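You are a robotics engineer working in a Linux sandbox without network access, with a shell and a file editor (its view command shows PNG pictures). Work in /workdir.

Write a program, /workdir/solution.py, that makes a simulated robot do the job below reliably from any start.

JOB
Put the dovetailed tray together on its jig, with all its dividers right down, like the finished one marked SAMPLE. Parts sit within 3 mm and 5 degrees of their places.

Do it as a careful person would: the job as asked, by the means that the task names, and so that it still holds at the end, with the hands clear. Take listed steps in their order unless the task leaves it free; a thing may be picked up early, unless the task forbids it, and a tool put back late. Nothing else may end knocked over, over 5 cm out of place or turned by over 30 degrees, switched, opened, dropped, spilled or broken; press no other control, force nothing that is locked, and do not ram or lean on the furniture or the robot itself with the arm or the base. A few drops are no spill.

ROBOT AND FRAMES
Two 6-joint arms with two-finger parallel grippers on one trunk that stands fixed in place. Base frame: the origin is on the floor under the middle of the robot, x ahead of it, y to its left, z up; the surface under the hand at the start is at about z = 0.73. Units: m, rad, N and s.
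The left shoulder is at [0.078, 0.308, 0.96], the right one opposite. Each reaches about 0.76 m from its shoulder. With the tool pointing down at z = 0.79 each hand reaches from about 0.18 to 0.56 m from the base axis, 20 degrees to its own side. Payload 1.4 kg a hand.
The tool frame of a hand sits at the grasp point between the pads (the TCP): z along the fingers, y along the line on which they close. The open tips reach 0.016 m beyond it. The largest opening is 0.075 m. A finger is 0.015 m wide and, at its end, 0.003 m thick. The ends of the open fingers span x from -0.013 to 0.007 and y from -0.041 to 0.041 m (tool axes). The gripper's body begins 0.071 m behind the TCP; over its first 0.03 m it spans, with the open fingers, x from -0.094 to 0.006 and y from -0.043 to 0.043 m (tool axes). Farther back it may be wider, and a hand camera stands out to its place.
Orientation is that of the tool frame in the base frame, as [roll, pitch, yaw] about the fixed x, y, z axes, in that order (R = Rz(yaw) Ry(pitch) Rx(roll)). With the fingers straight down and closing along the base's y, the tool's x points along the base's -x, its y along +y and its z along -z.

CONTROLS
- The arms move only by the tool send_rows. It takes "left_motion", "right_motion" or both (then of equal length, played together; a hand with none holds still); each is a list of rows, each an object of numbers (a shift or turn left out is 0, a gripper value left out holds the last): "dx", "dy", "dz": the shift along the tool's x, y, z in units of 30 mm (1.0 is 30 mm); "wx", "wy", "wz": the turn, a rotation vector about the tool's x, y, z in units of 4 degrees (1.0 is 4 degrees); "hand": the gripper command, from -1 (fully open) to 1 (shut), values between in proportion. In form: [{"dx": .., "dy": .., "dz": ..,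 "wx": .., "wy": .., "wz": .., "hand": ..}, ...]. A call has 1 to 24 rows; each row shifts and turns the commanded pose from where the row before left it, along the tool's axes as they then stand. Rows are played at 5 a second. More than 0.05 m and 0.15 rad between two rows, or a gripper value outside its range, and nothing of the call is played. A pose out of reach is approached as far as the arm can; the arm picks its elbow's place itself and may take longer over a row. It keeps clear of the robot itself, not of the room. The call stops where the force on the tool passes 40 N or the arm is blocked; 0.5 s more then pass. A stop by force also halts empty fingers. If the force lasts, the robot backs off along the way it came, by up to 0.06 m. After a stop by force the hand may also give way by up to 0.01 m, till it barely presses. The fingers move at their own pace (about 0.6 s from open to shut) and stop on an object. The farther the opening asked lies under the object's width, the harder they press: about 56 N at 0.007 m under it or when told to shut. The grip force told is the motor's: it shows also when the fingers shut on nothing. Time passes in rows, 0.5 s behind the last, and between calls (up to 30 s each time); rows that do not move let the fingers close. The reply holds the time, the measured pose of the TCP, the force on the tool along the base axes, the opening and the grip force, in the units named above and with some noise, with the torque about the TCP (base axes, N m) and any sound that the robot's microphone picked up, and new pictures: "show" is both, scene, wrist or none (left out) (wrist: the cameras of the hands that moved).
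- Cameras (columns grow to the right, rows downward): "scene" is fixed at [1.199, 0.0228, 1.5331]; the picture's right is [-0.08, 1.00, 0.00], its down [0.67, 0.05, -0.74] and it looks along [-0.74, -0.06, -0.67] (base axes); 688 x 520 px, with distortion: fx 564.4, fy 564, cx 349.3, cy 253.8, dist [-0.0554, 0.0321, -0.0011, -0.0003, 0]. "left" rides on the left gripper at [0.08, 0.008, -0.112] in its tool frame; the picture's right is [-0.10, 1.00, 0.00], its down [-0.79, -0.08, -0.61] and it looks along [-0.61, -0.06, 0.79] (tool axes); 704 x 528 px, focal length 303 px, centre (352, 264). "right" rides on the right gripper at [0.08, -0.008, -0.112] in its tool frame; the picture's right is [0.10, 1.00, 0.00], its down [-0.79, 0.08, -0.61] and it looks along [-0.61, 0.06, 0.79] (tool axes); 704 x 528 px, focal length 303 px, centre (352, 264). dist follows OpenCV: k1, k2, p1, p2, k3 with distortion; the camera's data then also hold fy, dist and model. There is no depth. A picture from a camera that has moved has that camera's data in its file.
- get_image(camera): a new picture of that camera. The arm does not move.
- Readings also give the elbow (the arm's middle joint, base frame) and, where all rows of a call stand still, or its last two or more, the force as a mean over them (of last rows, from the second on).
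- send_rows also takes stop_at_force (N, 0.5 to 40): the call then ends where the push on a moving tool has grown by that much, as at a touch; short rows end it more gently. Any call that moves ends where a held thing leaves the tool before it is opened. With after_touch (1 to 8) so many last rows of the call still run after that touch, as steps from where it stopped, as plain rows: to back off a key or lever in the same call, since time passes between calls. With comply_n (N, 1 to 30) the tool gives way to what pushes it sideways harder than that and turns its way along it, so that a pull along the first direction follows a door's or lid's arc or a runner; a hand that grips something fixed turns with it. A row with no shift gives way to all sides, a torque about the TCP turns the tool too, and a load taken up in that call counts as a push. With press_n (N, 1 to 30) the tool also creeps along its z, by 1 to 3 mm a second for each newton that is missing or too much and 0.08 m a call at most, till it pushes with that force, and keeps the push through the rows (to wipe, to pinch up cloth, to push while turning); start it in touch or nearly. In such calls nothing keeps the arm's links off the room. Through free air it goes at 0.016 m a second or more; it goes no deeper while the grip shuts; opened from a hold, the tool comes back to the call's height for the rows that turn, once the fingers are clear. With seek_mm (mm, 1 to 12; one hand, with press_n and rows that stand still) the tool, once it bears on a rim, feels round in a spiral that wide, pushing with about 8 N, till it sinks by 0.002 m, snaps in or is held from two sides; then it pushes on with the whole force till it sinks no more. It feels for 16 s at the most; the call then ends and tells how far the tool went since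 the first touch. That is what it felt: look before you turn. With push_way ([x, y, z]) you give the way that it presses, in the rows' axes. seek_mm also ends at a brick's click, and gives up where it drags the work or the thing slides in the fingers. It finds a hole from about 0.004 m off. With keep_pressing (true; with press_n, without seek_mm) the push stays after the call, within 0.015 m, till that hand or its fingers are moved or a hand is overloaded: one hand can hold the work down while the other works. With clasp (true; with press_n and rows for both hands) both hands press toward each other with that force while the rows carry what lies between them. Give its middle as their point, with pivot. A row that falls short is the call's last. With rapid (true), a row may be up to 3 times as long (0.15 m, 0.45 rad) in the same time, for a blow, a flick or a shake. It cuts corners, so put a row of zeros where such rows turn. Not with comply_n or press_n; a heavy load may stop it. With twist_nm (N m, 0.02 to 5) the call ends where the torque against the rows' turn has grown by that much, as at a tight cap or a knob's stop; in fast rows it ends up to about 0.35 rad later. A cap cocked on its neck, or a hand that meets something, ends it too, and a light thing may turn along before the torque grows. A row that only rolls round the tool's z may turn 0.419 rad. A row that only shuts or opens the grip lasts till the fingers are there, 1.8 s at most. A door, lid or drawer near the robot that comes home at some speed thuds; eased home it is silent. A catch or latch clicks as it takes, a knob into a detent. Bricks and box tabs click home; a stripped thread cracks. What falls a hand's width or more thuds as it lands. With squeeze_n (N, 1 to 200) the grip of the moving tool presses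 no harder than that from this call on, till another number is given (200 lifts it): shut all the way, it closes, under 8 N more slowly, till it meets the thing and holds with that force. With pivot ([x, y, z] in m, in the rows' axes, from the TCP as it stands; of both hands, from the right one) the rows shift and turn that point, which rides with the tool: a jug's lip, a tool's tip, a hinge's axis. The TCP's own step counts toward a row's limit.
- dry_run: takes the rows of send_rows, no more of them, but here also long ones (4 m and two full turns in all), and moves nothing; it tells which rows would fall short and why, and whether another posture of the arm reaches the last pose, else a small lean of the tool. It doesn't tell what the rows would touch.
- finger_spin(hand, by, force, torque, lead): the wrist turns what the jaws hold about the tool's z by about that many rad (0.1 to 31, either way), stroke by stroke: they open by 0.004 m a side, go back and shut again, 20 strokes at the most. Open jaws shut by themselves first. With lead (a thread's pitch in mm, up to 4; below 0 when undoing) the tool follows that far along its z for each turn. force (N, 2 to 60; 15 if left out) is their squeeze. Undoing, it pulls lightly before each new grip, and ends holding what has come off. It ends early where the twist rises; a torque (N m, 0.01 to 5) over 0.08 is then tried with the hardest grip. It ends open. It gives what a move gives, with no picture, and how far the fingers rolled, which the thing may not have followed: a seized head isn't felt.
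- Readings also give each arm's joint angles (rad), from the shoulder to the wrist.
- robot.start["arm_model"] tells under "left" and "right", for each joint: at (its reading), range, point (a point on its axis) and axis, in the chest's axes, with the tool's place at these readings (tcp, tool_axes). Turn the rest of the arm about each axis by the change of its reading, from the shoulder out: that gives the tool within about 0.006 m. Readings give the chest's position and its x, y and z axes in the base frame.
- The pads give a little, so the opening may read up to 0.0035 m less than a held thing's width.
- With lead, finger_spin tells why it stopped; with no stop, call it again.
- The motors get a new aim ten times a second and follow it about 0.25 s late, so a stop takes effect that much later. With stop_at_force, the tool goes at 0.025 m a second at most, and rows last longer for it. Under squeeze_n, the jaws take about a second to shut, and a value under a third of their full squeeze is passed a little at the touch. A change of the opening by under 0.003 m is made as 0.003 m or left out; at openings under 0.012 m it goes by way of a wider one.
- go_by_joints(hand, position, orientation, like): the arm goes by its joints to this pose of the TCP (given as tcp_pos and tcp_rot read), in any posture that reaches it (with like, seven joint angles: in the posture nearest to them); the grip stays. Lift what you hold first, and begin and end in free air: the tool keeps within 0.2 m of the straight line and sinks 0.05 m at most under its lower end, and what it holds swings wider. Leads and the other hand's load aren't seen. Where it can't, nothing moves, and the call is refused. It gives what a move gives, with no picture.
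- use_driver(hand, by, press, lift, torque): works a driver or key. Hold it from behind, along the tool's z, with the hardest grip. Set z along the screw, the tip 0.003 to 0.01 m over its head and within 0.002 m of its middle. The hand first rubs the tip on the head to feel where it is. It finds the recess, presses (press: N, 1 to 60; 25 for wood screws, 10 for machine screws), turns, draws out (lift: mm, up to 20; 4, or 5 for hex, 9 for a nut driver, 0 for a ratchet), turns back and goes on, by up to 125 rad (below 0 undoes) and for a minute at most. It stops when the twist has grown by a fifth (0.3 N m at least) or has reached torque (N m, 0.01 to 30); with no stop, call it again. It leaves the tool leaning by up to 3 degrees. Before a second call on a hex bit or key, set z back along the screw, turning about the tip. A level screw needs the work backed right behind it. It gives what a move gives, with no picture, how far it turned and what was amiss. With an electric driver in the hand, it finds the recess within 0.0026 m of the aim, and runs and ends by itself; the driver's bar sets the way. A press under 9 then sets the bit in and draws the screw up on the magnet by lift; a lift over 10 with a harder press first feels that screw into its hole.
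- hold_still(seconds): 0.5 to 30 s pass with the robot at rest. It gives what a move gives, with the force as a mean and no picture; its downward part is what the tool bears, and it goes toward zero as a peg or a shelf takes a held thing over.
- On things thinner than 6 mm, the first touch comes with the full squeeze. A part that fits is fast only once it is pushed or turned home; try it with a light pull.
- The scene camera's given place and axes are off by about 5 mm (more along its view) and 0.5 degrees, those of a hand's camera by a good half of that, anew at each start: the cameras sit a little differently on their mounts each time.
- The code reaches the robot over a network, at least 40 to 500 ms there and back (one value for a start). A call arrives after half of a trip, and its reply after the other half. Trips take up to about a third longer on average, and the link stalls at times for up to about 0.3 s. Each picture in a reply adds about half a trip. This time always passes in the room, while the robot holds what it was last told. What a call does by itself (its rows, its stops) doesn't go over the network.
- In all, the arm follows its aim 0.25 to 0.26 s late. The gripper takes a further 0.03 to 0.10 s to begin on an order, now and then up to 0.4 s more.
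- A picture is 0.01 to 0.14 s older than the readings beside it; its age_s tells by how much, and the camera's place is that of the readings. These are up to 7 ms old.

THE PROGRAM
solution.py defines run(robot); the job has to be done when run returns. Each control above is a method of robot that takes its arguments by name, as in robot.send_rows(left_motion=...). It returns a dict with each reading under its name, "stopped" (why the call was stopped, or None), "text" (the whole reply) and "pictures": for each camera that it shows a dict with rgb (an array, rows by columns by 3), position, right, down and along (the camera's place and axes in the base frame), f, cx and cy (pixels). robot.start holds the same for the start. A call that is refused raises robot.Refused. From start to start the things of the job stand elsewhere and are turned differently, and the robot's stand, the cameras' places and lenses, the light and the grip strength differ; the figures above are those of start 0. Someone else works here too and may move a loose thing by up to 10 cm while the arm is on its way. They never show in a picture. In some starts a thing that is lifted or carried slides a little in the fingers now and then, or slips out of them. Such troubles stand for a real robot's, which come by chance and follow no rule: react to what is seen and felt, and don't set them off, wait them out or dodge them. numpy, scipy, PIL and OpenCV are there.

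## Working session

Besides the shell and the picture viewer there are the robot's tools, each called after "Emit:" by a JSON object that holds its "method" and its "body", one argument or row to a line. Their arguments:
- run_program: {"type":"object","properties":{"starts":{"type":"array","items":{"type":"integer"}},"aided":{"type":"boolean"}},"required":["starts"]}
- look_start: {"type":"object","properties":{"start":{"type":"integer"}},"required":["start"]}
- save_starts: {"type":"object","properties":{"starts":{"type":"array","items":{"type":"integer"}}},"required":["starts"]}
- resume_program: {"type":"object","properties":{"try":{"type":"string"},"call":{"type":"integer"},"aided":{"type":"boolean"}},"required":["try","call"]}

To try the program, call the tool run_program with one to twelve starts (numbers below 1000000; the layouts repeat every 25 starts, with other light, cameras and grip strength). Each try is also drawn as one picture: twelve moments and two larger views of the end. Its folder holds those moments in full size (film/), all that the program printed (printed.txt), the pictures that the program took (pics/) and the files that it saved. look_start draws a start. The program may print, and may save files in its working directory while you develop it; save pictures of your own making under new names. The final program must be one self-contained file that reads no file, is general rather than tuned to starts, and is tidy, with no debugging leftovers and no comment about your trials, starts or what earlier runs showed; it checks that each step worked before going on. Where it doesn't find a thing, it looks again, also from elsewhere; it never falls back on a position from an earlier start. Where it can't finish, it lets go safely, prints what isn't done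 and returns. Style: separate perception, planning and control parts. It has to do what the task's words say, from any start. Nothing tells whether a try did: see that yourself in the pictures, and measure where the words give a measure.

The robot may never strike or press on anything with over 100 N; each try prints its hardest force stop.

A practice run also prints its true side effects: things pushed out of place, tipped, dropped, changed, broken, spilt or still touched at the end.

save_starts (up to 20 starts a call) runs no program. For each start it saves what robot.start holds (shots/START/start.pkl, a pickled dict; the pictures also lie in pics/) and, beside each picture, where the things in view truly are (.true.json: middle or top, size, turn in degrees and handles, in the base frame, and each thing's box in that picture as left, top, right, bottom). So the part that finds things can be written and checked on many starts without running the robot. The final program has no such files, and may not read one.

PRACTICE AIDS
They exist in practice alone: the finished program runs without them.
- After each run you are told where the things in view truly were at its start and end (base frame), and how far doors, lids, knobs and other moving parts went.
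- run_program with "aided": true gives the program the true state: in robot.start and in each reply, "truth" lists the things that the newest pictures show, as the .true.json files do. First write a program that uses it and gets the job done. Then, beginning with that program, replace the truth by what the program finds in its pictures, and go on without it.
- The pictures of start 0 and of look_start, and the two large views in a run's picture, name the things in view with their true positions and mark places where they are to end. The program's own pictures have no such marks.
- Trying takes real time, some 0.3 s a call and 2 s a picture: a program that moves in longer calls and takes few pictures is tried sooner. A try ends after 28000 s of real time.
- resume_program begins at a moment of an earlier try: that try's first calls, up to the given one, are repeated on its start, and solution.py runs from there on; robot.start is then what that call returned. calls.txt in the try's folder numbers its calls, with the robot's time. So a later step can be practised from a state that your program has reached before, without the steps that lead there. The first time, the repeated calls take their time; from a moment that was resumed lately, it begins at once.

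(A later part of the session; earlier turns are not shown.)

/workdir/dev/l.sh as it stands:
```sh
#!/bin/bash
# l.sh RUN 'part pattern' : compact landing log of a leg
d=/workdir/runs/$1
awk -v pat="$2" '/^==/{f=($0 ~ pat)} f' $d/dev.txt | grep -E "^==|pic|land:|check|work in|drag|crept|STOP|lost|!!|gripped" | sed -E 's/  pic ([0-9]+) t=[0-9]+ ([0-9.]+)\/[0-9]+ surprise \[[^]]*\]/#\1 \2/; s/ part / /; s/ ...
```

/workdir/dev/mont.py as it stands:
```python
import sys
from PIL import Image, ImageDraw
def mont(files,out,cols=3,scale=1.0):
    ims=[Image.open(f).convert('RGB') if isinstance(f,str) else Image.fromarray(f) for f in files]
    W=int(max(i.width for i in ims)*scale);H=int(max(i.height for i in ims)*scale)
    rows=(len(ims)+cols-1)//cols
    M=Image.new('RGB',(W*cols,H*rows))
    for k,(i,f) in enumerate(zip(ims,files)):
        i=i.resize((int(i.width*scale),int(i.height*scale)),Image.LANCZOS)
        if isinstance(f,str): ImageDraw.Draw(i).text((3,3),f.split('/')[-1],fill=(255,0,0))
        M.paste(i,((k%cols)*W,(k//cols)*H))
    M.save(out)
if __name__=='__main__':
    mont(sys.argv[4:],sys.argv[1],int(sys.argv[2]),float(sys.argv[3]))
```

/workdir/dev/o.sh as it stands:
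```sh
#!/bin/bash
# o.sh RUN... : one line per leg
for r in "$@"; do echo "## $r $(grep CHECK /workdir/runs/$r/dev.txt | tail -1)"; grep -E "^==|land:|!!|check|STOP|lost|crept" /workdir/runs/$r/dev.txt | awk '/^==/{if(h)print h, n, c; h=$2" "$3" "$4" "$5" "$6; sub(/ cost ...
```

Emit:
{"method": "run_program", "body": {
  "starts": [414,401,407,409,412,410],
  "aided": true
}}

```text
start 414: the program ran to its end; ended at 765 s after 485 calls; force stops 0; side effects: none; picture: runs/021_start414/film.png
truly, at the start (base frame, m): tray side middle [0.56, 0.445, 0.78], turned 0.0 degrees; tray side middle [0.56, 0.395, 0.78], turned 0.0 degrees; tray end middle [0.53, -0.211, 0.784], turned -90.0 degrees; tray end middle [0.53, -0.256, 0.784], turned -90.0 degrees; long divider middle [0.56, 0.349, 0.78], turned 0.0 degrees; long divider middle [0.56, 0.305, 0.78], turned 0.0 degrees; short divider middle [0.53, -0.063, 0.78], turned 0.0 degrees; short divider middle [0.53, -0.099, 0.78], turned 0.0 degrees; short divider middle [0.53, -0.135, 0.78], turned 0.0 degrees; short divider middle [0.53, -0.171, 0.78], turned 0.0 degrees; tray bottom middle [0.53, 0.105, 0.756], turned -90.0 degrees; dovetail jig board middle [0.56, 0.105, 0.752], turned -90.0 degrees
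truly, at the end (base frame, m): tray side middle [0.458, 0.105, 0.782], turned -90.0 degrees; tray side middle [0.601, 0.104, 0.782], turned 90.0 degrees; tray end middle [0.529, 0.001, 0.786], turned 90.0 degrees; tray end middle [0.529, 0.209, 0.786], turned -90.0 degrees; long divider middle [0.508, 0.105, 0.782], turned -90.0 degrees; long divider middle [0.551, 0.105, 0.782], turned -90.0 degrees; short divider middle [0.53, 0.165, 0.782], turned 0.0 degrees; short divider middle [0.53, 0.125, 0.782], turned 0.0 degrees; short divider middle [0.529, 0.045, 0.782], turned 0.0 degrees; short divider middle [0.529, 0.085, 0.782], turned 0.0 degrees; tray bottom middle [0.53, 0.105, 0.756], turned -90.0 degrees; dovetail jig board middle [0.56, 0.105, 0.752], turned -90.0 degrees
The tray is assembled.

start 401: the program ran to its end; ended at 509 s after 428 calls; force stops 0; side effects: none; picture: runs/021_start401/film.png
truly, at the start (base frame, m): tray side middle [0.56, 0.245, 0.78], turned 0.0 degrees; tray side middle [0.56, 0.195, 0.78], turned 0.0 degrees; tray end middle [0.53, -0.411, 0.784], turned -90.0 degrees; tray end middle [0.53, -0.456, 0.784], turned -90.0 degrees; long divider middle [0.56, 0.149, 0.78], turned 0.0 degrees; long divider middle [0.56, 0.105, 0.78], turned 0.0 degrees; short divider middle [0.53, -0.263, 0.78], turned 0.0 degrees; short divider middle [0.53, -0.299, 0.78], turned 0.0 degrees; short divider middle [0.53, -0.335, 0.78], turned 0.0 degrees; short divider middle [0.53, -0.371, 0.78], turned 0.0 degrees
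truly, at the end (base frame, m): tray side middle [0.458, -0.096, 0.782], turned -90.0 degrees; tray side middle [0.601, -0.095, 0.782], turned 90.0 degrees; tray end middle [0.529, -0.2, 0.786], turned 90.0 degrees; tray end middle [0.529, 0.008, 0.786], turned -90.0 degrees; long divider middle [0.508, -0.096, 0.782], turned -90.0 degrees; long divider middle [0.551, -0.096, 0.782], turned 90.0 degrees; short divider middle [0.529, -0.035, 0.782], turned 0.0 degrees; short divider middle [0.529, -0.076, 0.782], turned 0.0 degrees; short divider middle [0.529, -0.115, 0.782], turned 0.0 degrees; short divider middle [0.529, -0.155, 0.782], turned 0.0 degrees; tray bottom middle [0.529, -0.096, 0.756], turned -90.0 degrees; dovetail jig board middle [0.56, -0.095, 0.752], turned -90.0 degrees
The tray is assembled.

start 407: the program ran to its end; ended at 576 s after 477 calls; force stops 0; side effects: none; picture: runs/021_start407/film.png
truly, at the start (base frame, m): tray side middle [0.56, 0.295, 0.78], turned 0.0 degrees; tray side middle [0.56, 0.245, 0.78], turned 0.0 degrees; tray end middle [0.53, -0.361, 0.784], turned -90.0 degrees; tray end middle [0.53, -0.406, 0.784], turned -90.0 degrees; long divider middle [0.56, 0.199, 0.78], turned 0.0 degrees; long divider middle [0.56, 0.155, 0.78], turned 0.0 degrees; short divider middle [0.53, -0.213, 0.78], turned 0.0 degrees; short divider middle [0.53, -0.249, 0.78], turned 0.0 degrees; short divider middle [0.53, -0.285, 0.78], turned 0.0 degrees; short divider middle [0.53, -0.321, 0.78], turned 0.0 degrees
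truly, at the end (base frame, m): tray side middle [0.459, -0.045, 0.782], turned -90.0 degrees; tray side middle [0.601, -0.045, 0.782], turned 90.0 degrees; tray end middle [0.529, -0.149, 0.786], turned 90.0 degrees; tray end middle [0.53, 0.059, 0.786], turned -90.0 degrees; long divider middle [0.508, -0.045, 0.782], turned -90.0 degrees; long divider middle [0.551, -0.045, 0.782], turned -90.0 degrees; short divider middle [0.53, 0.015, 0.782], turned 0.0 degrees; short divider middle [0.53, -0.025, 0.782], turned 0.0 degrees; short divider middle [0.53, -0.065, 0.782], turned 0.0 degrees; short divider middle [0.53, -0.105, 0.782], turned 0.0 degrees
The tray is assembled.

start 409: the program ran to its end; ended at 564 s after 438 calls; force stops 0; side effects: none; picture: runs/021_start409/film.png
truly, at the start (base frame, m): tray side middle [0.56, 0.395, 0.78], turned 0.0 degrees; tray side middle [0.56, 0.345, 0.78], turned 0.0 degrees; tray end middle [0.53, -0.261, 0.784], turned -90.0 degrees; tray end middle [0.53, -0.306, 0.784], turned -90.0 degrees; long divider middle [0.56, 0.299, 0.78], turned 0.0 degrees; long divider middle [0.56, 0.255, 0.78], turned 0.0 degrees; short divider middle [0.53, -0.113, 0.78], turned 0.0 degrees; short divider middle [0.53, -0.149, 0.78], turned 0.0 degrees; short divider middle [0.53, -0.185, 0.78], turned 0.0 degrees; short divider middle [0.53, -0.221, 0.78], turned 0.0 degrees
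truly, at the end (base frame, m): tray side middle [0.458, 0.055, 0.782], turned -90.0 degrees; tray side middle [0.601, 0.055, 0.782], turned 90.0 degrees; tray end middle [0.529, -0.049, 0.786], turned 90.0 degrees; tray end middle [0.529, 0.159, 0.786], turned -90.0 degrees; long divider middle [0.507, 0.055, 0.782], turned -90.0 degrees; long divider middle [0.55, 0.055, 0.782], turned -90.0 degrees; short divider middle [0.529, 0.035, 0.782], turned 0.0 degrees; short divider middle [0.529, -0.005, 0.782], turned 0.0 degrees; short divider middle [0.529, 0.075, 0.782], turned 0.0 degrees; short divider middle [0.529, 0.115, 0.782], turned 0.0 degrees
The tray is assembled.

start 412: the program ran to its end; ended at 727 s after 428 calls; force stops 0; side effects: none; picture: runs/021_start412/film.png
truly, at the start (base frame, m): tray side middle [0.51, 0.345, 0.78], turned 0.0 degrees; tray side middle [0.51, 0.295, 0.78], turned 0.0 degrees; tray end middle [0.48, -0.311, 0.784], turned -90.0 degrees; tray end middle [0.48, -0.356, 0.784], turned -90.0 degrees; long divider middle [0.51, 0.249, 0.78], turned 0.0 degrees; long divider middle [0.51, 0.205, 0.78], turned 0.0 degrees; short divider middle [0.48, -0.163, 0.78], turned 0.0 degrees; short divider middle [0.48, -0.199, 0.78], turned 0.0 degrees; short divider middle [0.48, -0.235, 0.78], turned 0.0 degrees; short divider middle [0.48, -0.271, 0.78], turned 0.0 degrees
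truly, at the end (base frame, m): tray side middle [0.408, 0.004, 0.782], turned -90.0 degrees; tray side middle [0.551, 0.004, 0.782], turned 90.0 degrees; tray end middle [0.479, -0.1, 0.786], turned 90.0 degrees; tray end middle [0.479, 0.108, 0.786], turned -90.0 degrees; long divider middle [0.458, 0.004, 0.782], turned -90.0 degrees; long divider middle [0.501, 0.004, 0.782], turned -90.0 degrees; short divider middle [0.479, 0.064, 0.782], turned 0.0 degrees; short divider middle [0.48, 0.024, 0.782], turned 0.0 degrees; short divider middle [0.48, -0.016, 0.782], turned 0.0 degrees; short divider middle [0.48, -0.056, 0.782], turned 0.0 degrees
The tray is assembled.

start 410: the program ran to its end; ended at 580 s after 463 calls; force stops 0; side effects: none; picture: runs/021_start410/film.png
truly, at the start (base frame, m): tray side middle [0.51, 0.395, 0.78], turned 0.0 degrees; tray side middle [0.51, 0.345, 0.78], turned 0.0 degrees; tray end middle [0.48, -0.261, 0.784], turned -90.0 degrees; tray end middle [0.48, -0.306, 0.784], turned -90.0 degrees; long divider middle [0.51, 0.299, 0.78], turned 0.0 degrees; long divider middle [0.51, 0.255, 0.78], turned 0.0 degrees; short divider middle [0.48, -0.113, 0.78], turned 0.0 degrees; short divider middle [0.48, -0.149, 0.78], turned 0.0 degrees; short divider middle [0.48, -0.185, 0.78], turned 0.0 degrees; short divider middle [0.48, -0.221, 0.78], turned 0.0 degrees
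truly, at the end (base frame, m): tray side middle [0.408, 0.056, 0.782], turned -90.0 degrees; tray side middle [0.551, 0.055, 0.782], turned 90.0 degrees; tray end middle [0.479, -0.049, 0.786], turned 90.0 degrees; tray end middle [0.479, 0.159, 0.786], turned -90.0 degrees; long divider middle [0.458, 0.055, 0.782], turned -90.0 degrees; long divider middle [0.501, 0.055, 0.782], turned -90.0 degrees; short divider middle [0.479, 0.115, 0.782], turned 0.0 degrees; short divider middle [0.479, 0.075, 0.782], turned 0.0 degrees; short divider middle [0.479, 0.035, 0.782], turned 0.0 degrees; short divider middle [0.479, -0.004, 0.782], turned 0.0 degrees; tray bottom middle [0.48, 0.055, 0.756], turned -90.0 degrees; dovetail jig board middle [0.51, 0.055, 0.752], turned -90.0 degrees
The tray is assembled.
```

```bash
cd /workdir && dev/o.sh 021_start414 021_start401 021_start407 021_start409 021_start412 021_start410
```

```text
## 021_start414 CHECKPOINT 9 t=696.1 real=1094
down left 2 ;far side left 16 cccAMc;near side left 6 ;down right 4 ;right end left 8 cc;down right 3 ;left end left 10 McM;far long left 8 ;near long left 7 ;short 1 left 8 M;short 2 left 6 ;short 3 right 6 ;short 4 right 6 
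## 021_start401 CHECKPOINT 9 t=459.7 real=775
down left 3 c;far side right 9 M;near side left 5 ;down right 3 ;right end right 7 ;left end right 7 ;far long right 7 c;near long left 7 ;short 1 right 6 ;short 2 right 7 ;short 3 right 7 ;short 4 right 7 
## 021_start407 CHECKPOINT 9 t=525.8 real=960
down left 3 ;far side right 4 ;near side left 7 ;down right 3 ;right end right 36 AAM;left end right 9 M;far long left 10 ;near long left 7 ;short 1 right 7 ;short 2 right 6 ;short 3 right 7 ;short 4 right 7 
## 021_start409 CHECKPOINT 9 t=508.5 real=809
down left 3 ;far side right 4 M;near side left 4 MM;down right 2 ;right end right 6 M;down right 3 M;left end left 7 ;far long left 11 c;near long left 7 ;short 1 right 8 ;short 2 right 7 ;short 3 right 6 ;short 4 right 6 
## 021_start412 CHECKPOINT 9 t=649.2 real=988
down left 2 ;far side right 4 cM;near side left 4 ;down right 2 ;right end right 11 ;left end right 12 M;far long left 8 c;near long left 8 ;short 1 right 6 ;short 2 right 6 ;short 3 right 7 ;short 4 right 6 MM
## 021_start410 CHECKPOINT 9 t=524.9 real=902
down left 3 M;far side left 6 ;near side left 4 ;down right 2 ;right end left 24 A;down right 3 M;left end left 6 ;far long left 7 ;near long left 9 ;short 1 left 6 ;short 2 right 7 ;short 3 right 5 ;short 4 right 6 
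```

View /workdir/runs/021_start414/film.png

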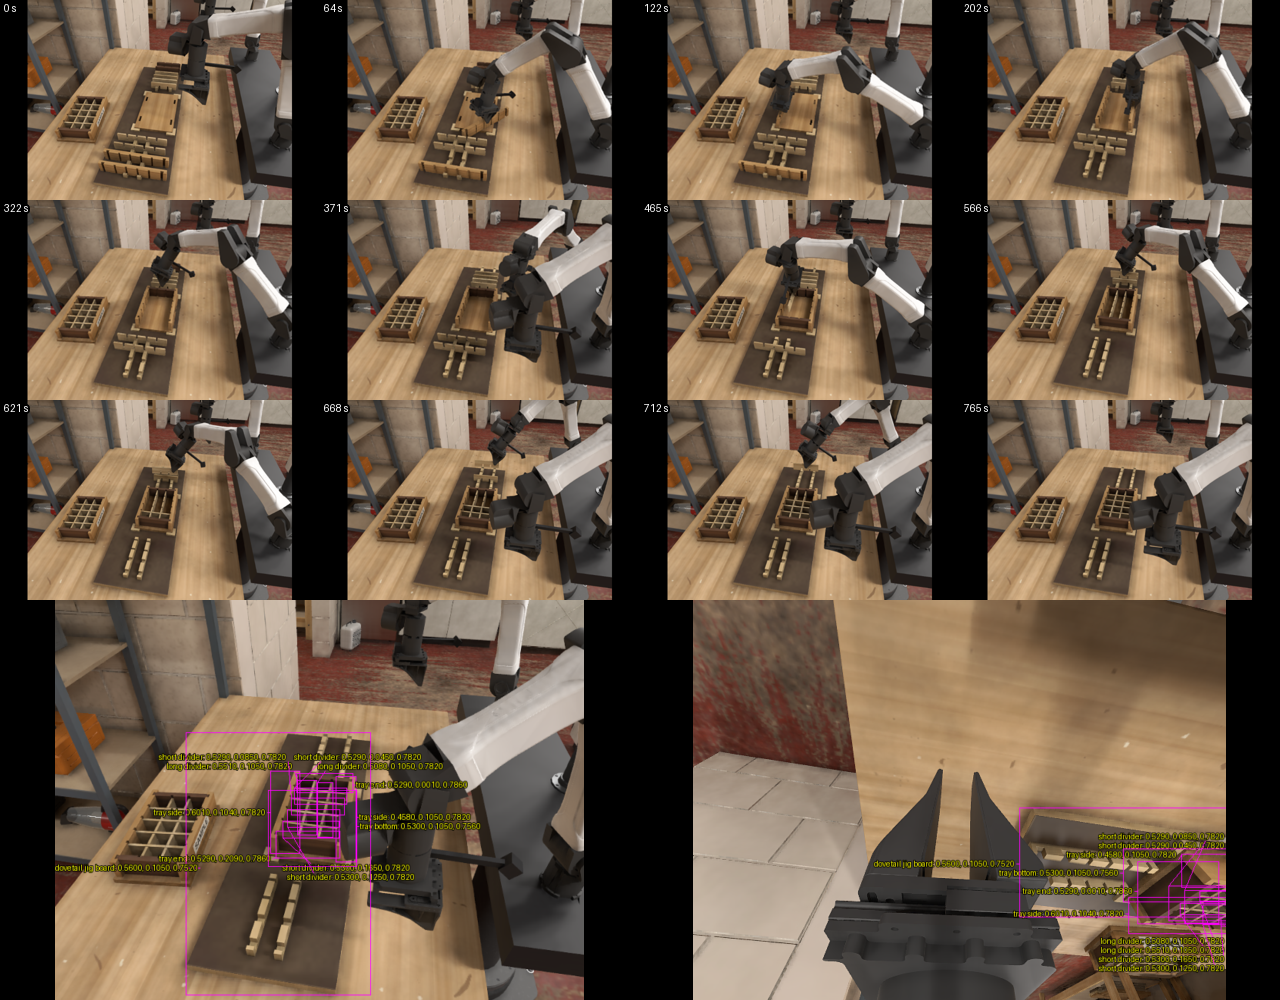

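```bash
cd /workdir && dev/l.sh 021_start407 'right end'; dev/l.sh 021_start410 'right end'
```

```text
== right end right cost 0 grasp [-2.9 0 34.3 0 166.0 0] lean 0 short 0
#46 0.81 0.63/166 [0.2 -0.6 0 -0.1 -0 -0.2] ERR [-0.3 0.6 0 -0.2 0.1 0]
#47 0.80 0.82/153 [0.1 -0.4 0.1 0.5 0 -0.1] ERR [-0.2 0.5 0.1 -0.1 0.5 0]
  gripped 13.3 58.0
#48 0.86 0.58/183 [-0.5 -0 -1.1 0.8 -0.8 -0.1] ERR [-0.7 -0.4 3.4 0.1 1.4 1.0]
#49 0.90 0.76/179 [-1.0 0 -0.8 0.9 -0.8 -0.1] ERR [-0.9 0.1 3.7 0.2 0.2 1.0]
#50 0.89 0.77/163 [-0.7 0 -0.8 0.9 -0.9 -0.1] ERR [-1.0 0.1 3.7 0.4 0.1 1.0]  L [-1.4 -0.6 -1.1] h [5.8 5.6] r -0.1 b 0
#51 0.90 0.75/160 [-1.0 0 -0.9 0.9 -0.8 -0.1] ERR [-1.0 -0.6 3.7 -0.3 0.3 1.0]  L [0.7 0.5 0.7] h [5.4 6.0] r 0.2 b 0
#52 0.90 0.76/160 [-0.7 0 -0.7 0.9 -0.9 -0.1] ERR [-1.3 0.2 3.3 -0.2 0.3 1.0]  L [0.3 0.2 0.5] h [3.1 3.6] r 0.2 b 0
#53 0.90 0.68/129 [-0.7 -0.1 -0.8 0.8 -0.9 -0.1] ERR [-1.3 0.2 3.3 -0.2 0.2 1.0]  L [0.3 0.1 0.4] h [3.0 3.6] r 0.1 b 0
#54 0.90 0.74/162 [-0.8 0 -0.7 0.9 -1.0 -0.1] ERR [-1.3 0.2 3.3 -0.2 0.4 1.0]  L [0.3 0.2 0.6] h [3.0 3.7] r 0.2 b 0
#55 0.89 0.76/164 [-0.7 0 -0.6 0.9 -1.0 -0.1] ERR [-1.0 0.3 3.4 -0.2 0.4 1.0]  L [0.6 0.3 0.6] h [3.0 3.8] r 0.2 b 0
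#56 0.90 0.75/163 [-0.7 0 -0.6 0.9 -1.0 -0.1] ERR [-0.8 0.3 3.3 -0.2 0.4 1.0]  L [0.7 0.3 0.6] h [2.9 3.8] r 0.2 b 0
#57 0.90 0.75/164 [-0.7 0 -0.7 1.0 -0.9 -0.1] ERR [-1.4 0.3 3.3 -0.2 0.3 1.0]  L [1.1 0.4 0.6] h [2.9 3.7] r 0.2 b 0
    drag 0 bearing 0 wedged False
#58 0.90 0.69/130 [-0.7 -0.1 -0.6 0.8 -1.0 -0.1] ERR [-1.5 0.3 3.4 -0.2 0.3 1.0]  L [1.0 0.3 0.5] h [3.1 3.7] r 0 b 0
    drag 1 bearing 0 wedged False
#59 0.91 0.77/163 [-0.7 0 -0.7 0.9 -1.0 -0.1] ERR [-1.5 0.3 3.4 -0.2 0.3 1.0]  L [1.0 0.3 0.6] h [3.1 3.7] r 0.1 b 0
    work in 0 0
#60 0.90 0.70/132 [-0.7 -0.1 -0.7 0.8 -0.9 -0.1] ERR [-1.4 0.3 3.3 -0.3 0.1 1.0]  L [1.0 0.2 0.5] h [3.2 3.5] r -0 b 0
    drag 3 bearing 0 wedged False
#61 0.81 0.80/156 [-0.9 0.1 -1.0 0.9 -0.9 -0.1] ERR [-1.6 -0.6 3.5 -0 1.8 2.0]  L [-8.7 -0.9 -0.7] h [4.7 0.4] r -0.3 b -0.6
  !! landing again
#62 0.90 0.71/151 [-0.8 -0 -0.8 0.9 -1.0 -0.1] ERR [-1.0 0.4 3.5 -0.2 0.4 1.0]  L [0.6 -1.7 -1.2] h [9.1 9.9] r -0.3 b -0.3
#63 0.91 0.76/161 [-0.9 0.1 -1.0 0.9 -0.9 -0.1] ERR [-1.6 0.3 3.6 0.3 0.3 1.0]  L [0.9 1.0 0.4] h [6.5 6.7] r 0.3 b -0.3
#64 0.89 0.68/129 [-0.8 -0.1 -1.0 0.7 -0.9 -0.1] ERR [-1.5 -0 3.2 0.3 0.3 1.0]  L [-0.2 0.5 -0.1] h [3.5 2.9] r -0.1 b -0.3
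#65 0.89 0.70/133 [-0.6 0.1 -1.0 0.9 -0.8 -0.1] ERR [-1.1 0.1 3.2 0.3 0.4 1.0]  L [0.2 0.8 0.1] h [3.7 2.8] r 0.1 b -0.3
#66 0.90 0.70/126 [-0.8 -0 -1.1 0.8 -1.0 -0] ERR [-0.8 0.1 3.0 0.4 0.1 1.0]  L [0.6 0.4 0] h [3.1 2.9] r -0 b -0.3
#67 0.89 0.78/164 [-0.8 0.1 -1.2 0.9 -0.9 -0] ERR [-1.5 0.2 2.9 0.4 0.1 1.0]  L [0.7 0.5 0.1] h [3.1 2.8] r 0.1 b -0.3
#68 0.90 0.70/131 [-0.9 -0 -1.1 0.8 -1.0 -0.1] ERR [-1.8 0.1 3.2 0.3 0.2 1.0]  L [1.1 0.4 -0] h [3.4 3.1] r -0.1 b -0.3
#69 0.90 0.75/164 [-0.9 0.1 -1.1 0.9 -1.0 -0.1] ERR [-1.8 0.2 3.1 0.3 0.1 1.0]  L [1.1 0.4 0.1] h [3.3 3.0] r 0 b -0.3
    drag 0 bearing 0 wedged False
#70 0.90 0.71/131 [-0.8 -0 -1.1 0.8 -1.0 -0.1] ERR [-0.8 0.2 3.3 0.3 0.4 1.0]  L [1.2 0.3 0] h [3.7 3.0] r -0.2 b -0.3
    drag 1 bearing 0 wedged False
#71 0.89 0.76/163 [-0.8 0.1 -1.2 0.9 -1.0 -0] ERR [-0.9 0.2 3.2 0.4 0.4 1.0]  L [1.1 0.4 0.1] h [3.7 2.8] r -0.1 b -0.3
    work in 0 0
#72 0.89 0.70/132 [-0.9 0 -1.1 0.8 -1.0 -0] ERR [-1.8 0.2 3.2 0.4 0.4 1.0]  L [1.2 0.2 0.1] h [3.6 2.8] r -0.1 b -0.3
    drag 3 bearing 0 wedged False
#73 0.90 0.77/164 [-0.8 0.1 -1.1 0.9 -1.0 -0] ERR [-1.3 0.1 3.4 0.4 0.4 1.0]  L [0.9 0.2 0.1] h [4.0 2.9] r -0.1 b -0.6
    work in 0 1
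#74 0.90 0.71/131 [-0.9 0 -1.1 0.8 -1.0 -0] ERR [-1.4 0.1 3.5 0.4 0.6 1.0]  L [0.5 0.1 -0] h [4.2 2.9] r -0.2 b -0.6
    drag 5 bearing 0 wedged False
#75 0.89 0.70/132 [-1.0 0.1 -1.3 0.8 -0.8 -0] ERR [-1.7 0.1 3.5 0.5 0.6 1.0]  L [1.4 0.1 -0] h [4.1 2.8] r -0.3 b 0.6
    work in 0 2
#76 0.89 0.76/165 [-1.0 0.1 -1.3 0.9 -0.9 -0] ERR [-1.0 -0.3 3.4 -0.1 0.7 1.0]  L [1.4 -0.9 0.1] h [4.1 2.7] r -0.4 b 0.6
    drag 3 bearing 0 wedged False
#77 0.90 0.67/129 [-0.9 -0 -1.2 0.7 -1.0 -0] ERR [-1.7 -0.5 3.4 0 0.7 1.0]  L [1.1 1.1 -0] h [4.2 2.7] r -0.3 b 0.6
    drag 2 bearing 0 wedged False
#78 0.89 0.76/165 [-0.9 0.1 -1.0 0.9 -1.0 -0] ERR [-1.6 -0.2 3.8 -0.2 0.9 1.0]  L [1.1 -0.6 0.1] h [4.8 2.9] r -0.4 b 0.6
    work in 0 3
#79 0.89 0.47/131 [-0.7 0.1 -0.8 0.8 -0.5 0] ERR [-1.8 -0.1 3.9 -0.3 1.4 1.0]  L [0.7 -0.2 0.1] h [4.5 1.4] r -0.5 b 0.6
  !! landing again
  !! moved [0.9 0.2 -3.7 0.5 -2.2 -0]
#80 0.90 0.81/142 [0.2 0.2 -0.2 0.5 -0.1 -0] ERR [-0.1 -0.1 0.8 -0.4 1.8 2.0]  L [2.7 0.1 -0] h [3.7 7.9] r -0.4 b 0.3
#81 0.88 0.80/120 [0.2 0.2 -0.2 0.5 -0.1 -0] ERR [0.2 -0.3 0.2 -0.4 1.5 2.0]  L [0.9 -0.2 -0.3] h [3.6 6.9] r -0.4 b 0.3
#82 0.89 0.82/119 [0.1 0.2 -0.2 0.4 -0.1 -0] ERR [0.2 0.4 0.8 -0.4 0.9 1.0]  L [-0.5 -0.4 -0.6] h [-3.9 -2.3] r -0.7 b 0.3
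    work in 0 0
#83 0.86 0.79/108 [-0 0.1 -0 0.4 -0 0] ERR [-0.3 -0.2 0.4 -0.3 0.6 1.0]  L [-0.6 -0.1 0.2] h [-12.7 -12.4] r -0.6 b 0.3
#84 0.87 0.74/100 [0 0 -0.2 0.2 -0.1 -0] ERR [-0.5 -0.4 0.4 -0.4 0.4 1.0]  L [-0 -0.2 -0.3] h [-29.0 -28.2] r -0.3 b 0.3
#85 0.86 0.63/70 [0 -0 -0.3 0.1 -0.1 -0] ERR [-0.1 -0.4 0.4 -0.3 0.3 0]  L [-0.8 -0.3 -0.1] h [-47.2 -47.9] r -0.1 b 0.3
#86 0.87 0.76/115 [-0.2 -0 -0 -0.1 -0 0] ERR [0.4 -0.1 -0 -0.2 0.1 0]
  check [-0.2 0 -0 -0.1 -0 0]
== right end left cost 0.2 grasp [-2.6 0 33.6 0 152.0 0] lean 0 short 0
#43 0.75 0.66/125 [0.1 0.1 -0 0.3 -0 -0.2] ERR [-1.0 -0.1 -0.1 -0.3 0.3 0]
#44 0.70 0.68/161 [0.1 0.2 0 0.1 0 -0.1] ERR [-0.8 0.2 0 -0.2 0.1 0]
  gripped 13.3 51.0
#45 0.78 0.62/164 [0.6 -0.1 0.7 0 0.3 -0.1] ERR [0.6 -0 -1.4 0.3 0.3 0]
#46 0.87 0.62/188 [0.2 -0.1 1.0 -0.1 0.4 -0] ERR [0.2 0.4 -1.5 -0.1 1.7 2.0]
#47 0.88 0.63/129 [0.2 -0 0.9 0 0.5 -0] ERR [1.0 0.5 -1.1 0.2 0.6 1.0]  L [-4.7 1.6 2.0] h [7.5 6.4] r 0.4 b 0
#48 0.88 0.65/129 [0.3 -0.1 0.9 0.1 0.4 -0.1] ERR [0.8 -0.2 -1.6 0.3 0.7 1.0]  L [1.5 -2.4 -1.8] h [8.7 10.3] r 0 b 0
#49 0.88 0.69/128 [0.2 -0 0.8 0.1 0.5 0] ERR [1.0 -0.4 -0.8 0.3 0.7 1.0]  L [-0.6 -0.5 0.3] h [-0.5 -1.1] r 0.7 b 0
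    work in 0 0
#50 0.87 0.66/128 [0.2 -0 0.9 0 0.5 0] ERR [0.8 -0.3 -0.9 0.3 0.7 1.0]  L [-0.7 -0.4 0.3] h [-0.5 -1.3] r 0.6 b 0
    drag 1 bearing 0 wedged False
#51 0.87 0.62/127 [0.2 -0 0.9 0 0.5 0] ERR [1.0 -0.2 -0.9 -0.3 0.9 1.0]  L [-0.6 0.6 -0.2] h [-0.5 -1.2] r 0.9 b -0.6
    work in 0 1
#52 0.87 0.66/128 [0.2 -0.1 0.9 -0 0.6 0] ERR [0.9 0 -1.1 -0.4 0.9 1.0]  L [-0.8 0.8 -0.1] h [-0.5 -1.7] r 0.7 b -0.6
    drag 1 bearing 0 wedged False
#53 0.86 0.69/130 [0.3 -0 0.9 0.1 0.4 0] ERR [0.3 0 -0.6 -0.1 0.8 1.0]  L [2.8 -0.5 -0.9] h [-2.1 -1.0] r 0.7 b 0.6
    drag 0 bearing 0 wedged False
#54 0.86 0.68/130 [0.3 -0 0.9 0 0.5 0] ERR [0.3 0 -0.6 -0.1 0.8 1.0]  L [2.8 -0.5 -0.9] h [-2.1 -1.1] r 0.7 b 0.6
    drag 1 bearing 0 wedged True
#55 0.86 0.68/131 [0.3 -0.1 0.9 0.1 0.5 0] ERR [1.3 0.1 -0.6 -0.2 0.8 1.0]  L [2.9 -0.5 -0.8] h [-1.9 -1.1] r 0.7 b 0.6
    drag 2 bearing 0 wedged False
#56 0.86 0.65/131 [0.2 -0.1 0.9 -0 0.5 0] ERR [0.8 0.1 -1.4 -0.1 0.6 1.0]  L [2.5 -0.5 -0.8] h [-1.6 -1.2] r 0.6 b 0.6
    drag 3 bearing 0 wedged True
#57 0.86 0.65/129 [0.2 -0.1 0.9 -0 0.5 0] ERR [0.6 -0.1 -1.4 -0 0.7 1.0]  L [-1.2 0.2 0] h [0.2 -1.0] r 0.5 b 0.6
    work in 0 2
#58 0.87 0.68/117 [-0 -0.1 0.7 0 0.4 0] ERR [0.6 -0.3 -0.8 -0.3 1.1 1.0]  L [-3.1 1.4 0.1] h [-0.8 -2.7] r 0.7 b 0.6
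    drag 1 bearing -1.0 wedged False
#59 0.87 0.67/119 [-0 -0.1 0.8 0.1 0.4 -0] ERR [0.2 -0.3 -1.5 -0.2 0.9 1.0]  L [-2.8 1.3 0.2] h [-0.9 -2.1] r 0.8 b 0.6
    drag 2 bearing 0 wedged False
#60 0.85 0.69/130 [0.6 -0.1 0.8 0.2 0.2 -0] ERR [0.9 -0.3 -1.5 -0.3 3.0 3.0]  L [11.5 -10.9 -9.8] h [-0.4 5.6] r -1.6 b 0.6
  !! landing again
#61 0.89 0.70/187 [0 -0 1.3 -0.1 0.4 -0] ERR [0.8 -0.4 -0.8 0.3 0.4 0]  L [-2.9 0.5 0.4] h [6.7 5.7] r 0.2 b 0.3
#62 0.88 0.63/128 [0.3 -0.1 1.0 0 0.4 -0] ERR [1.0 0.1 -1.1 -0 0.7 1.0]  L [1.8 -0.8 -1.5] h [4.1 5.7] r 0 b 0.3
#63 0.87 0.67/121 [0 -0.1 0.8 0 0.4 -0] ERR [0.5 0.2 -0.9 0 0.7 1.0]  L [-2.0 2.4 1.9] h [-0.9 -0.9] r 0.7 b 0.3
    drag 0 bearing 0 wedged False
#64 0.87 0.68/119 [-0 -0.1 0.9 0 0.3 -0.1] ERR [0.6 -0 -0.8 0 0.6 1.0]  L [-1.9 2.3 1.7] h [-0.9 -0.7] r 0.6 b 0.3
    drag 1 bearing 0 wedged False
#65 0.86 0.70/129 [0.5 -0.1 0.8 0.1 0.2 0] ERR [0.6 -0.1 -1.1 0.1 1.1 1.0]  L [2.4 -1.1 -1.5] h [-1.3 1.2] r 0 b 0.3
    drag 0 bearing -1.0 wedged False
#66 0.87 0.70/119 [0.1 -0.1 0.9 0.1 0.3 -0] ERR [0.3 -0.3 -0.6 0.2 0.6 1.0]  L [0.3 0.5 0.6] h [-4.2 -3.0] r 0.3 b 0.3
#67 0.86 0.67/112 [0.1 -0.1 0.8 0.1 0.4 -0] ERR [0.4 -0.1 -1.3 0.2 0.2 0]  L [0.3 -0.4 -0.2] h [-9.5 -9.0] r -0 b 0.3
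#68 0.84 0.66/104 [0.2 -0.1 0.8 0.1 0.4 0] ERR [0.4 0.1 -1.1 0.2 0.3 0]  L [0.5 -0.3 -0] h [-21.4 -20.9] r -0.2 b 0.3
#69 0.79 0.68/66 [0.5 -0 0.9 0.1 0.1 0.1] ERR [0.8 0.3 -1.1 0.2 0.6 1.0]  L [1.1 -0.2 -0] h [-45.8 -44.5] r -0.2 b 0.3
#70 0.77 0.62/58 [0.5 -0 0.8 0.2 0.2 0.1] ERR [0.7 0.3 -1.0 0.2 0.4 1.0]  L [1.0 -0.2 0] h [-47.5 -46.6] r -0.2 b 0.3
#71 0.86 0.74/185 [-0.2 0 -0 -0 -0 -0] ERR [0.1 0.3 -0 -0 0 0]
  check [-0.2 0 -0 -0 -0 -0]
```

```bash
cd /workdir && dev/l.sh 020_start121 'right end'
```

```text
== right end right cost 0.3 grasp [-38.9 0 34.3 0 166.0 0] lean 0 short 0
#41 0.86 0.77/109 [0.2 -0.7 0 -0 0 0.1] ERR [-0.4 0.5 0 0.1 0 0]
#42 0.83 0.86/93 [0.4 -0.2 0.1 0.3 0 0.1] ERR [0.6 0.9 0.1 0.1 0.3 0]
  gripped 13.2 50.6
#43 0.89 0.82/125 [0.1 0.2 0.2 0.3 0.4 -0] ERR [1.1 -0.6 1.1 0.1 0.4 2.0]
#44 0.86 0.86/136 [-0 0.1 0.1 0.3 0.3 -0.1] ERR [1.2 -0.3 0.8 -0 1.2 1.0]
#45 0.86 0.84/81 [0.1 0.2 0.2 0.3 0.3 -0] ERR [1.5 0.5 0.7 -0.6 0.5 2.0]  L [-2.0 -0.9 -0.1] h [5.3 4.2] r -0.3 b 0
#46 0.87 0.85/82 [0.1 0.2 0.2 0.3 0.3 -0] ERR [1.7 -0.1 1.1 0.3 0.1 2.0]  L [0.4 0.8 1.2] h [5.0 5.2] r 0 b 0
#47 0.86 0.86/82 [0 0.2 0.2 0.3 0.2 -0] ERR [1.5 -0.2 1.4 0.3 0.1 2.0]  L [0.1 0.6 1.1] h [3.5 3.4] r -0 b 0
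#48 0.85 0.86/82 [0 0.2 0.2 0.3 0.2 -0] ERR [1.0 -0.1 1.4 0.2 0.2 2.0]  L [1.1 0.8 1.2] h [3.2 3.6] r -0.1 b 0
#49 0.85 0.86/82 [0.1 0.2 0.1 0.3 0.3 -0.1] ERR [1.0 0.2 1.4 0.2 0.5 1.0]  L [3.8 1.0 1.2] h [2.0 2.9] r -0.2 b 0
    drag 0 bearing 0 wedged False
#50 0.86 0.86/82 [0.1 0.2 0.2 0.3 0.3 -0.1] ERR [1.0 0.2 1.5 0.2 0.4 1.0]  L [3.8 1.1 1.2] h [2.0 2.9] r -0.2 b 0
    drag 1 bearing 0 wedged True
#51 0.86 0.87/82 [0 0.2 0.1 0.3 0.3 -0.1] ERR [1.5 -0.2 1.3 0.1 0.8 2.0]  L [-1.1 -0.2 -0] h [3.0 1.5] r -0.4 b 0
    drag 0 bearing 0 wedged False
    crept
#52 0.86 0.85/82 [0 0.2 0.1 0.3 0.3 -0.1] ERR [1.6 -0.3 0.7 -0.3 0.7 2.0]  L [1.0 1.1 0] h [0.4 -1.0] r -0.4 b 0
    drag 0 bearing 0 wedged False
#53 0.85 0.86/82 [0 0.1 0.1 0.3 0.2 -0.1] ERR [1.5 -0.4 0.6 -0.1 0.7 2.0]  L [1.0 0.8 0] h [0.3 -1.0] r -0.4 b 0
    drag 1 bearing 0 wedged False
#54 0.86 0.84/80 [0.1 0.1 0.1 0.3 0.3 -0.1] ERR [0.9 0.5 1.1 0.3 1.4 3.0]  L [-0.3 -1.0 -0.5] h [-0.7 -3.2] r -0.8 b 0
    drag 0 bearing -1.0 wedged False
#55 0.85 0.83/81 [0 0.1 0.1 0.3 0.3 -0.1] ERR [1.1 -0.4 0.8 0.3 1.6 3.0]  L [-0.2 -0.9 -0.4] h [-0.7 -3.7] r -0.9 b 0
    drag 1 bearing -1.0 wedged False
#56 0.85 0.83/81 [0 0.1 0.1 0.3 0.3 -0.1] ERR [1.2 -0.4 0.8 0.2 1.6 3.0]  L [-0.1 -0.8 -0.4] h [-0.7 -3.7] r -0.9 b 0
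    drag 2 bearing -1.0 wedged False
#57 0.84 0.86/80 [0 0.1 0.1 0.3 0.3 -0.1] ERR [0.9 -0.4 0.8 -0 1.4 3.0]  L [0.7 0.5 0] h [-0.9 -3.6] r -0.8 b 0
    work in -1.0 0
#58 0.83 0.86/80 [0 0.1 0.1 0.3 0.3 -0.1] ERR [1.4 -0.3 0.7 -0 1.4 3.0]  L [0.9 0.6 0.1] h [-0.9 -3.6] r -0.8 b 1.4
    drag 2 bearing -1.0 wedged False
#59 0.83 0.87/80 [0.1 0.2 0.2 0.3 0.3 -0.1] ERR [1.8 -0.1 0.9 0.1 1.3 3.0]  L [1.4 0.6 0.3] h [-1.0 -3.3] r -1.0 b 1.4
    work in -1.0 1
#60 0.82 0.87/81 [0.1 0.1 0.2 0.3 0.3 -0.1] ERR [0.8 -0.2 0.8 0 1.3 3.0]  L [1.4 0.6 0.2] h [-1.1 -3.3] r -1.0 b 1.4
    drag 2 bearing -1.0 wedged False
#61 0.82 0.87/81 [0.1 0.1 0.2 0.3 0.3 -0.1] ERR [0.9 -0.3 0.8 0.1 1.4 3.0]  L [1.4 0.5 0.2] h [-1.1 -3.3] r -1.0 b 1.4
    work in -1.0 2
#62 0.81 0.87/81 [0.1 0.1 0.2 0.3 0.3 -0.1] ERR [1.5 -0.2 0.7 0.1 1.4 3.0]  L [1.5 0.5 0.2] h [-1.2 -3.4] r -1.1 b 1.4
    drag 4 bearing -1.0 wedged False
#63 0.81 0.85/81 [0 0.2 0.2 0.3 0.3 -0.1] ERR [1.6 -0.2 0.4 0.1 1.8 3.0]  L [1.4 0.5 0.1] h [-1.2 -4.1] r -1.3 b 1.4
  !! landing again
#64 0.87 0.83/138 [-0.1 0.1 0 0.3 0.3 -0.2] ERR [1.6 0.1 0.6 0.2 0.3 2.0]  L [3.0 1.1 1.7] h [5.9 5.3] r -0.1 b 0.7
#65 0.86 0.82/81 [-0.3 0.1 -0.3 0.3 -0.2 -0.1] ERR [1.1 -0.1 3.9 0.3 0.4 3.0]  L [0.6 -0.3 0.4] h [5.1 4.7] r -0.4 b 0.7
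#66 0.86 0.78/83 [-0.3 0.1 -0.3 0.3 -0.1 -0.1] ERR [1.0 -0.4 3.4 0.3 0.8 3.0]  L [0.5 -0.7 0] h [1.0 -0.2] r -0.7 b 0.7
    work in 1.0 0
#67 0.85 0.80/84 [-0.3 0.1 -0.3 0.3 -0.1 -0.1] ERR [1.0 -0.4 3.3 0.3 0.9 3.0]  L [0.6 -0.7 -0] h [1.1 -0.4] r -0.6 b 0.7
    drag 1 bearing 1.0 wedged True
#68 0.85 0.82/82 [-0.3 0.1 -0.2 0.3 -0.2 -0.1] ERR [1.1 -0.1 4.1 -0.1 1.2 4.0]  L [-1.0 0.1 -0.3] h [2.4 -0.2] r -0.4 b -0.6
    work in 1.0 1
#69 0.82 0.78/84 [-0.3 0.1 -0.3 0.3 -0.1 -0.1] ERR [0.9 -0.2 3.3 -0.1 1.8 4.0]  L [-3.7 -0 -0.8] h [1.4 -2.7] r -0.4 b -0.6
    drag 0 bearing 0 wedged False
#70 0.79 0.79/83 [-0.3 0.1 -0.2 0.3 -0.1 -0] ERR [0.6 0.1 3.9 0 1.3 4.0]  L [0 -0.1 -0.1] h [1.2 -1.4] r -0.6 b -0.6
    work in 1.0 2
#71 0.72 0.81/82 [-0.3 0.1 -0.3 0.3 -0.1 -0.1] ERR [1.2 0.1 3.5 0.1 2.1 5.0]  L [-3.7 -0.1 -0.4] h [1.9 -2.9] r -0.5 b -0.6
    drag 0 bearing 0 wedged False
#72 0.84 0.80/83 [-0.3 0.1 -0.3 0.3 -0.1 -0.1] ERR [0.8 0.2 3.4 0.1 1.7 4.0]  L [0.4 0 -0.1] h [1.1 -2.4] r -0.8 b -0.6
    drag 0 bearing 0 wedged False
#73 0.84 0.79/83 [-0.3 0.1 -0.3 0.3 -0.1 -0.1] ERR [1.0 0.3 3.3 0.1 1.7 4.0]  L [0.5 0.1 -0.1] h [1.1 -2.5] r -0.8 b -0.6
    drag 1 bearing 0 wedged False
#74 0.85 0.79/82 [-0.3 0.1 -0.3 0.3 -0.1 -0.1] ERR [1.3 0.3 4.2 0.1 1.8 4.0]  L [0.7 0.1 0] h [1.2 -2.7] r -0.9 b -0.6
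    work in 0 3
#75 0.84 0.79/83 [-0.3 0.1 -0.3 0.3 -0.1 -0.1] ERR [1.2 0.2 4.2 0.1 1.9 4.0]  L [0.7 0 -0] h [1.2 -2.8] r -0.9 b -0.6
  !! landing again
  !! moved [-2.3 0.2 -4.0 0.2 2.5 0.1]
#76 0.85 0.86/143 [-0 0.2 -0 0.2 0 0.1] ERR [0.1 0.4 -0.1 0.2 3.3 3.0]  L [-2.9 -0.8 -0.3] h [3.9 -4.0] r -0.3 b -0.3
    drag 0 bearing 0 wedged False
#77 0.85 0.93/87 [0.2 0.2 -0.1 0.2 0.1 0.1] ERR [0.2 -0.1 -0.1 -0 2.9 3.0]  L [-0.2 -0 -0] h [-0.6 -7.5] r -0.5 b -0.3
    work in -1.0 0
#78 0.84 0.90/73 [0.1 0.2 -0.1 0.2 0.1 0.1] ERR [0.1 -0.3 -0.5 -0 3.5 3.0]  L [-0.6 -0.5 -0.2] h [-11.5 -19.5] r -0.8 b 0.6
#79 0.86 0.91/55 [0.1 0.2 -0.1 0.1 0.1 0.1] ERR [0.1 0.7 0.2 -0 0.2 0]  L [0.7 -0.1 0.1] h [-29.5 -30] r 0.1 b 0.6
#80 0.85 0.82/25 [-0 0 -0.1 0 -0 -0] ERR [0.1 -0.4 -0.1 -0.1 0.4 0]  L [-0.3 -0.1 -0.3] h [-47.9 -48.4] r -0.3 b 0.6
#81 0.86 0.84/123 [-0.1 -0.1 -0 0.2 -0 0] ERR [0.4 0.7 -0 -0.1 0.2 0]
  check [-0.1 -0.2 -0 0.2 -0 0]
```

```bash
cd /workdir && awk '/^==/{f=($0 ~ "right end")} f' runs/021_start407/dev.txt | grep -E "review|moved"; echo; awk '/^==/{f=($0 ~ "right end")} f' runs/020_start121/dev.txt | grep -E "review|moved"; echo;  awk '/^==/{f=($0 ~ "right end")} f' runs/021_start410/dev.txt | grep -E "review|moved"; cat dev/rp.py; cat dev/sup.py; cat dev/v.py; ls runs/021_start407 runs/021_start407/dbg | head -30
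```

```text
    review 66.3/0.60 other 76.6/0.72 [1.2 0.0 -3.6 -0.8 -0.4 0.0]
    review 84.6/0.76 other 75.2/0.77 [0.7 -0.0 -0.8 -0.2 -0.5 -0.0]
    review 86.5/0.76 other 74.0/0.78 [0.6 -0.1 -0.7 -0.2 -0.5 -0.0]
    review 62.6/0.65 other 83.3/0.83 [1.4 0.0 -3.1 -0.3 -1.8 0.0]
  !! moved [0.9 0.2 -3.7 0.5 -2.2 -0.0]
    review 53.3/0.75 other 54.9/0.75 [-0.1 -0.2 -0.4 -0.3 0.2 -0.1]

    review 65.0/0.81 other 64.2/0.86 [-1.9 -0.0 -1.1 -0.1 1.6 0.1]
    review 79.4/0.87 other 76.4/0.89 [-1.8 0.0 -0.7 -0.1 1.4 0.1]
    review 75.3/0.83 other 84.2/0.89 [-2.0 0.1 -0.9 -0.0 1.8 0.2]
    review 65.3/0.75 other 83.3/0.87 [-2.0 0.2 -3.4 -0.2 2.5 0.3]
  !! moved [-2.3 0.2 -4.0 0.2 2.5 0.1]
    review 66.7/0.84 other 66.2/0.84 [-0.2 -0.2 -0.2 -0.2 0.2 -0.1]

    review 53.7/0.62 other 50.5/0.60 [-0.5 0.1 1.0 0.0 -0.1 0.0]
    review 62.8/0.63 other 67.0/0.65 [-0.3 0.1 0.7 -0.1 -0.2 0.1]
    review 79.6/0.72 other 79.8/0.72 [-0.4 0.0 0.6 -0.1 -0.1 -0.0]
    review 82.9/0.73 other 78.4/0.75 [0.6 -0.0 -0.4 -0.1 -0.2 0.1]
"""rp.py RUNGLOB [n...] : replays doubted looks with old and new code"""
import sys,pickle,glob,numpy as np
sys.path.insert(0,'/workdir/dev');sys.path.insert(0,'/workdir')
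import solution as N,old_sol as O,devlog as dev
for run in sorted(glob.glob('/workdir/runs/'+sys.argv[1])):
    st=pickle.load(open(run+'/start.pkl','rb'))
    for f in sorted(glob.glob(run+'/dbg/*.pkl')):
        if sys.argv[2:] and str(int(f[-7:-4])) not in sys.argv[2:]: continue
        D=pickle.load(open(f,'rb'))
        if D.get('doubted') is None: continue
        out=[]
        for S in (O,N):
            w=S.World(st);dev.load(w,D['state'],vars(S));p=w.parts[D['doubted']]
            span=S.STRAYED if p.play is not S.IN_SEAT else S.TIPPED if p.kind is S.SIDE else S.STUCK
            ev=w.track(D['name'],dev.unpack(D['picture']),dev.unpack(D['overview']),p,span)
            e=dev.error(w,p,D['truth'],D['jig'])
            out.append('lost' if not ev else f"{ev.support(*w.resting()):.2f} {ev.support(p):.2f} "+('' if e is None else dev.vec(e,[1]*6)))
        if out[0]!=out[1] or sys.argv[2:]: print(run[-12:],f[-7:-4],p.kind.name,' | '.join(out),flush=True)
import glob,re,sys,numpy as np
for r in sorted(glob.glob('/workdir/runs/'+sys.argv[1]+'/dev.txt')):
    s=[];big=[]
    for l in open(r):
        m=re.match(r'  pic (\d+) t=\d+ ([\d.]+)/(\d+) surprise \[([^\]]*)\]',l)
        if m:
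            v=np.array(m[4].split(),float);s.append((int(m[1]),float(m[2]),int(m[3]),np.linalg.norm(v[:3]),np.linalg.norm(v[3:])))
    if not s: continue
    s=np.array(s);print(r[14:-8],len(s),'support min/5%/med',s[:,1].min(),np.percentile(s[:,1],5).round(2),np.median(s[:,1]),'amount min',s[:,2].min(),'<.6:',s[s[:,1]<.6,0].astype(int)[:25],'surprise 95%',np.percentile(s[4:,3],95).round(1),np.percentile(s[4:,4],95).round(2),'max',s[4:,3].max().round(1),s[4:,4].max().round(1))
"""v.py RUN cols scale n1 n2 ... -> pics/a.png ; n followed by s shows the scene view (cropped)"""
import sys,pickle,glob,cv2,numpy as np
from mont import mont
def render(D,k,s,label):
    j,uv,found=D['views'][k];im=cv2.imdecode(D['picture']['rgb'] if j is None else j,1)
    if k:
        c=np.clip(np.median(uv,axis=0) if len(uv) else [350,330],[118,88],[688-118,520-88]).astype(int)
        im=im[c[1]-88:c[1]+88,c[0]-117:c[0]+117];uv=uv-(c-[117,88]);s*=3
    im=cv2.resize((255*(im/255.)**.75).astype('uint8'),None,fx=s,fy=s,interpolation=cv2.INTER_CUBIC)
    for (u,v),c in zip(uv,found): cv2.circle(im,(int(((u+.5)*s-.5)*8),int(((v+.5)*s-.5)*8)),6 if s>1.3 else 3,(0,255,0) if c else (255,0,0),-1,cv2.LINE_AA,3)
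    cv2.putText(im,label,(4,16),0,.5,(255,0,0),1,cv2.LINE_AA);return im
if __name__=='__main__':
    run=glob.glob(f'/workdir/runs/{sys.argv[1]}')[0] if glob.glob(f'/workdir/runs/{sys.argv[1]}') else glob.glob(f'/workdir/runs/{sys.argv[1]}*')[0];s=float(sys.argv[3]);ims=[]
    for n in sys.argv[4:]:
        k=int(n.endswith('s'));n=int(n.rstrip('s'))
        f=f'{run}/dbg/{n:03d}.pkl' if n>0 else sorted(glob.glob(run+'/dbg/*.pkl'))[n]
        ims.append(render(pickle.load(open(f,'rb')),k,s,f[-7:-4]))
    mont(ims,'/workdir/pics/a.png',int(sys.argv[2]))
runs/021_start407:
calls.txt
ck_0.pkl
ck_1.pkl
ck_2.pkl
ck_3.pkl
ck_4.pkl
ck_5.pkl
ck_6.pkl
ck_7.pkl
ck_8.pkl
ck_9.pkl
dbg
dev.txt
film
film.png
log.pkl
pics
printed.txt
solution.py
start.pkl

runs/021_start407/dbg:
001.pkl
002.pkl
003.pkl
004.pkl
005.pkl
006.pkl
007.pkl
```

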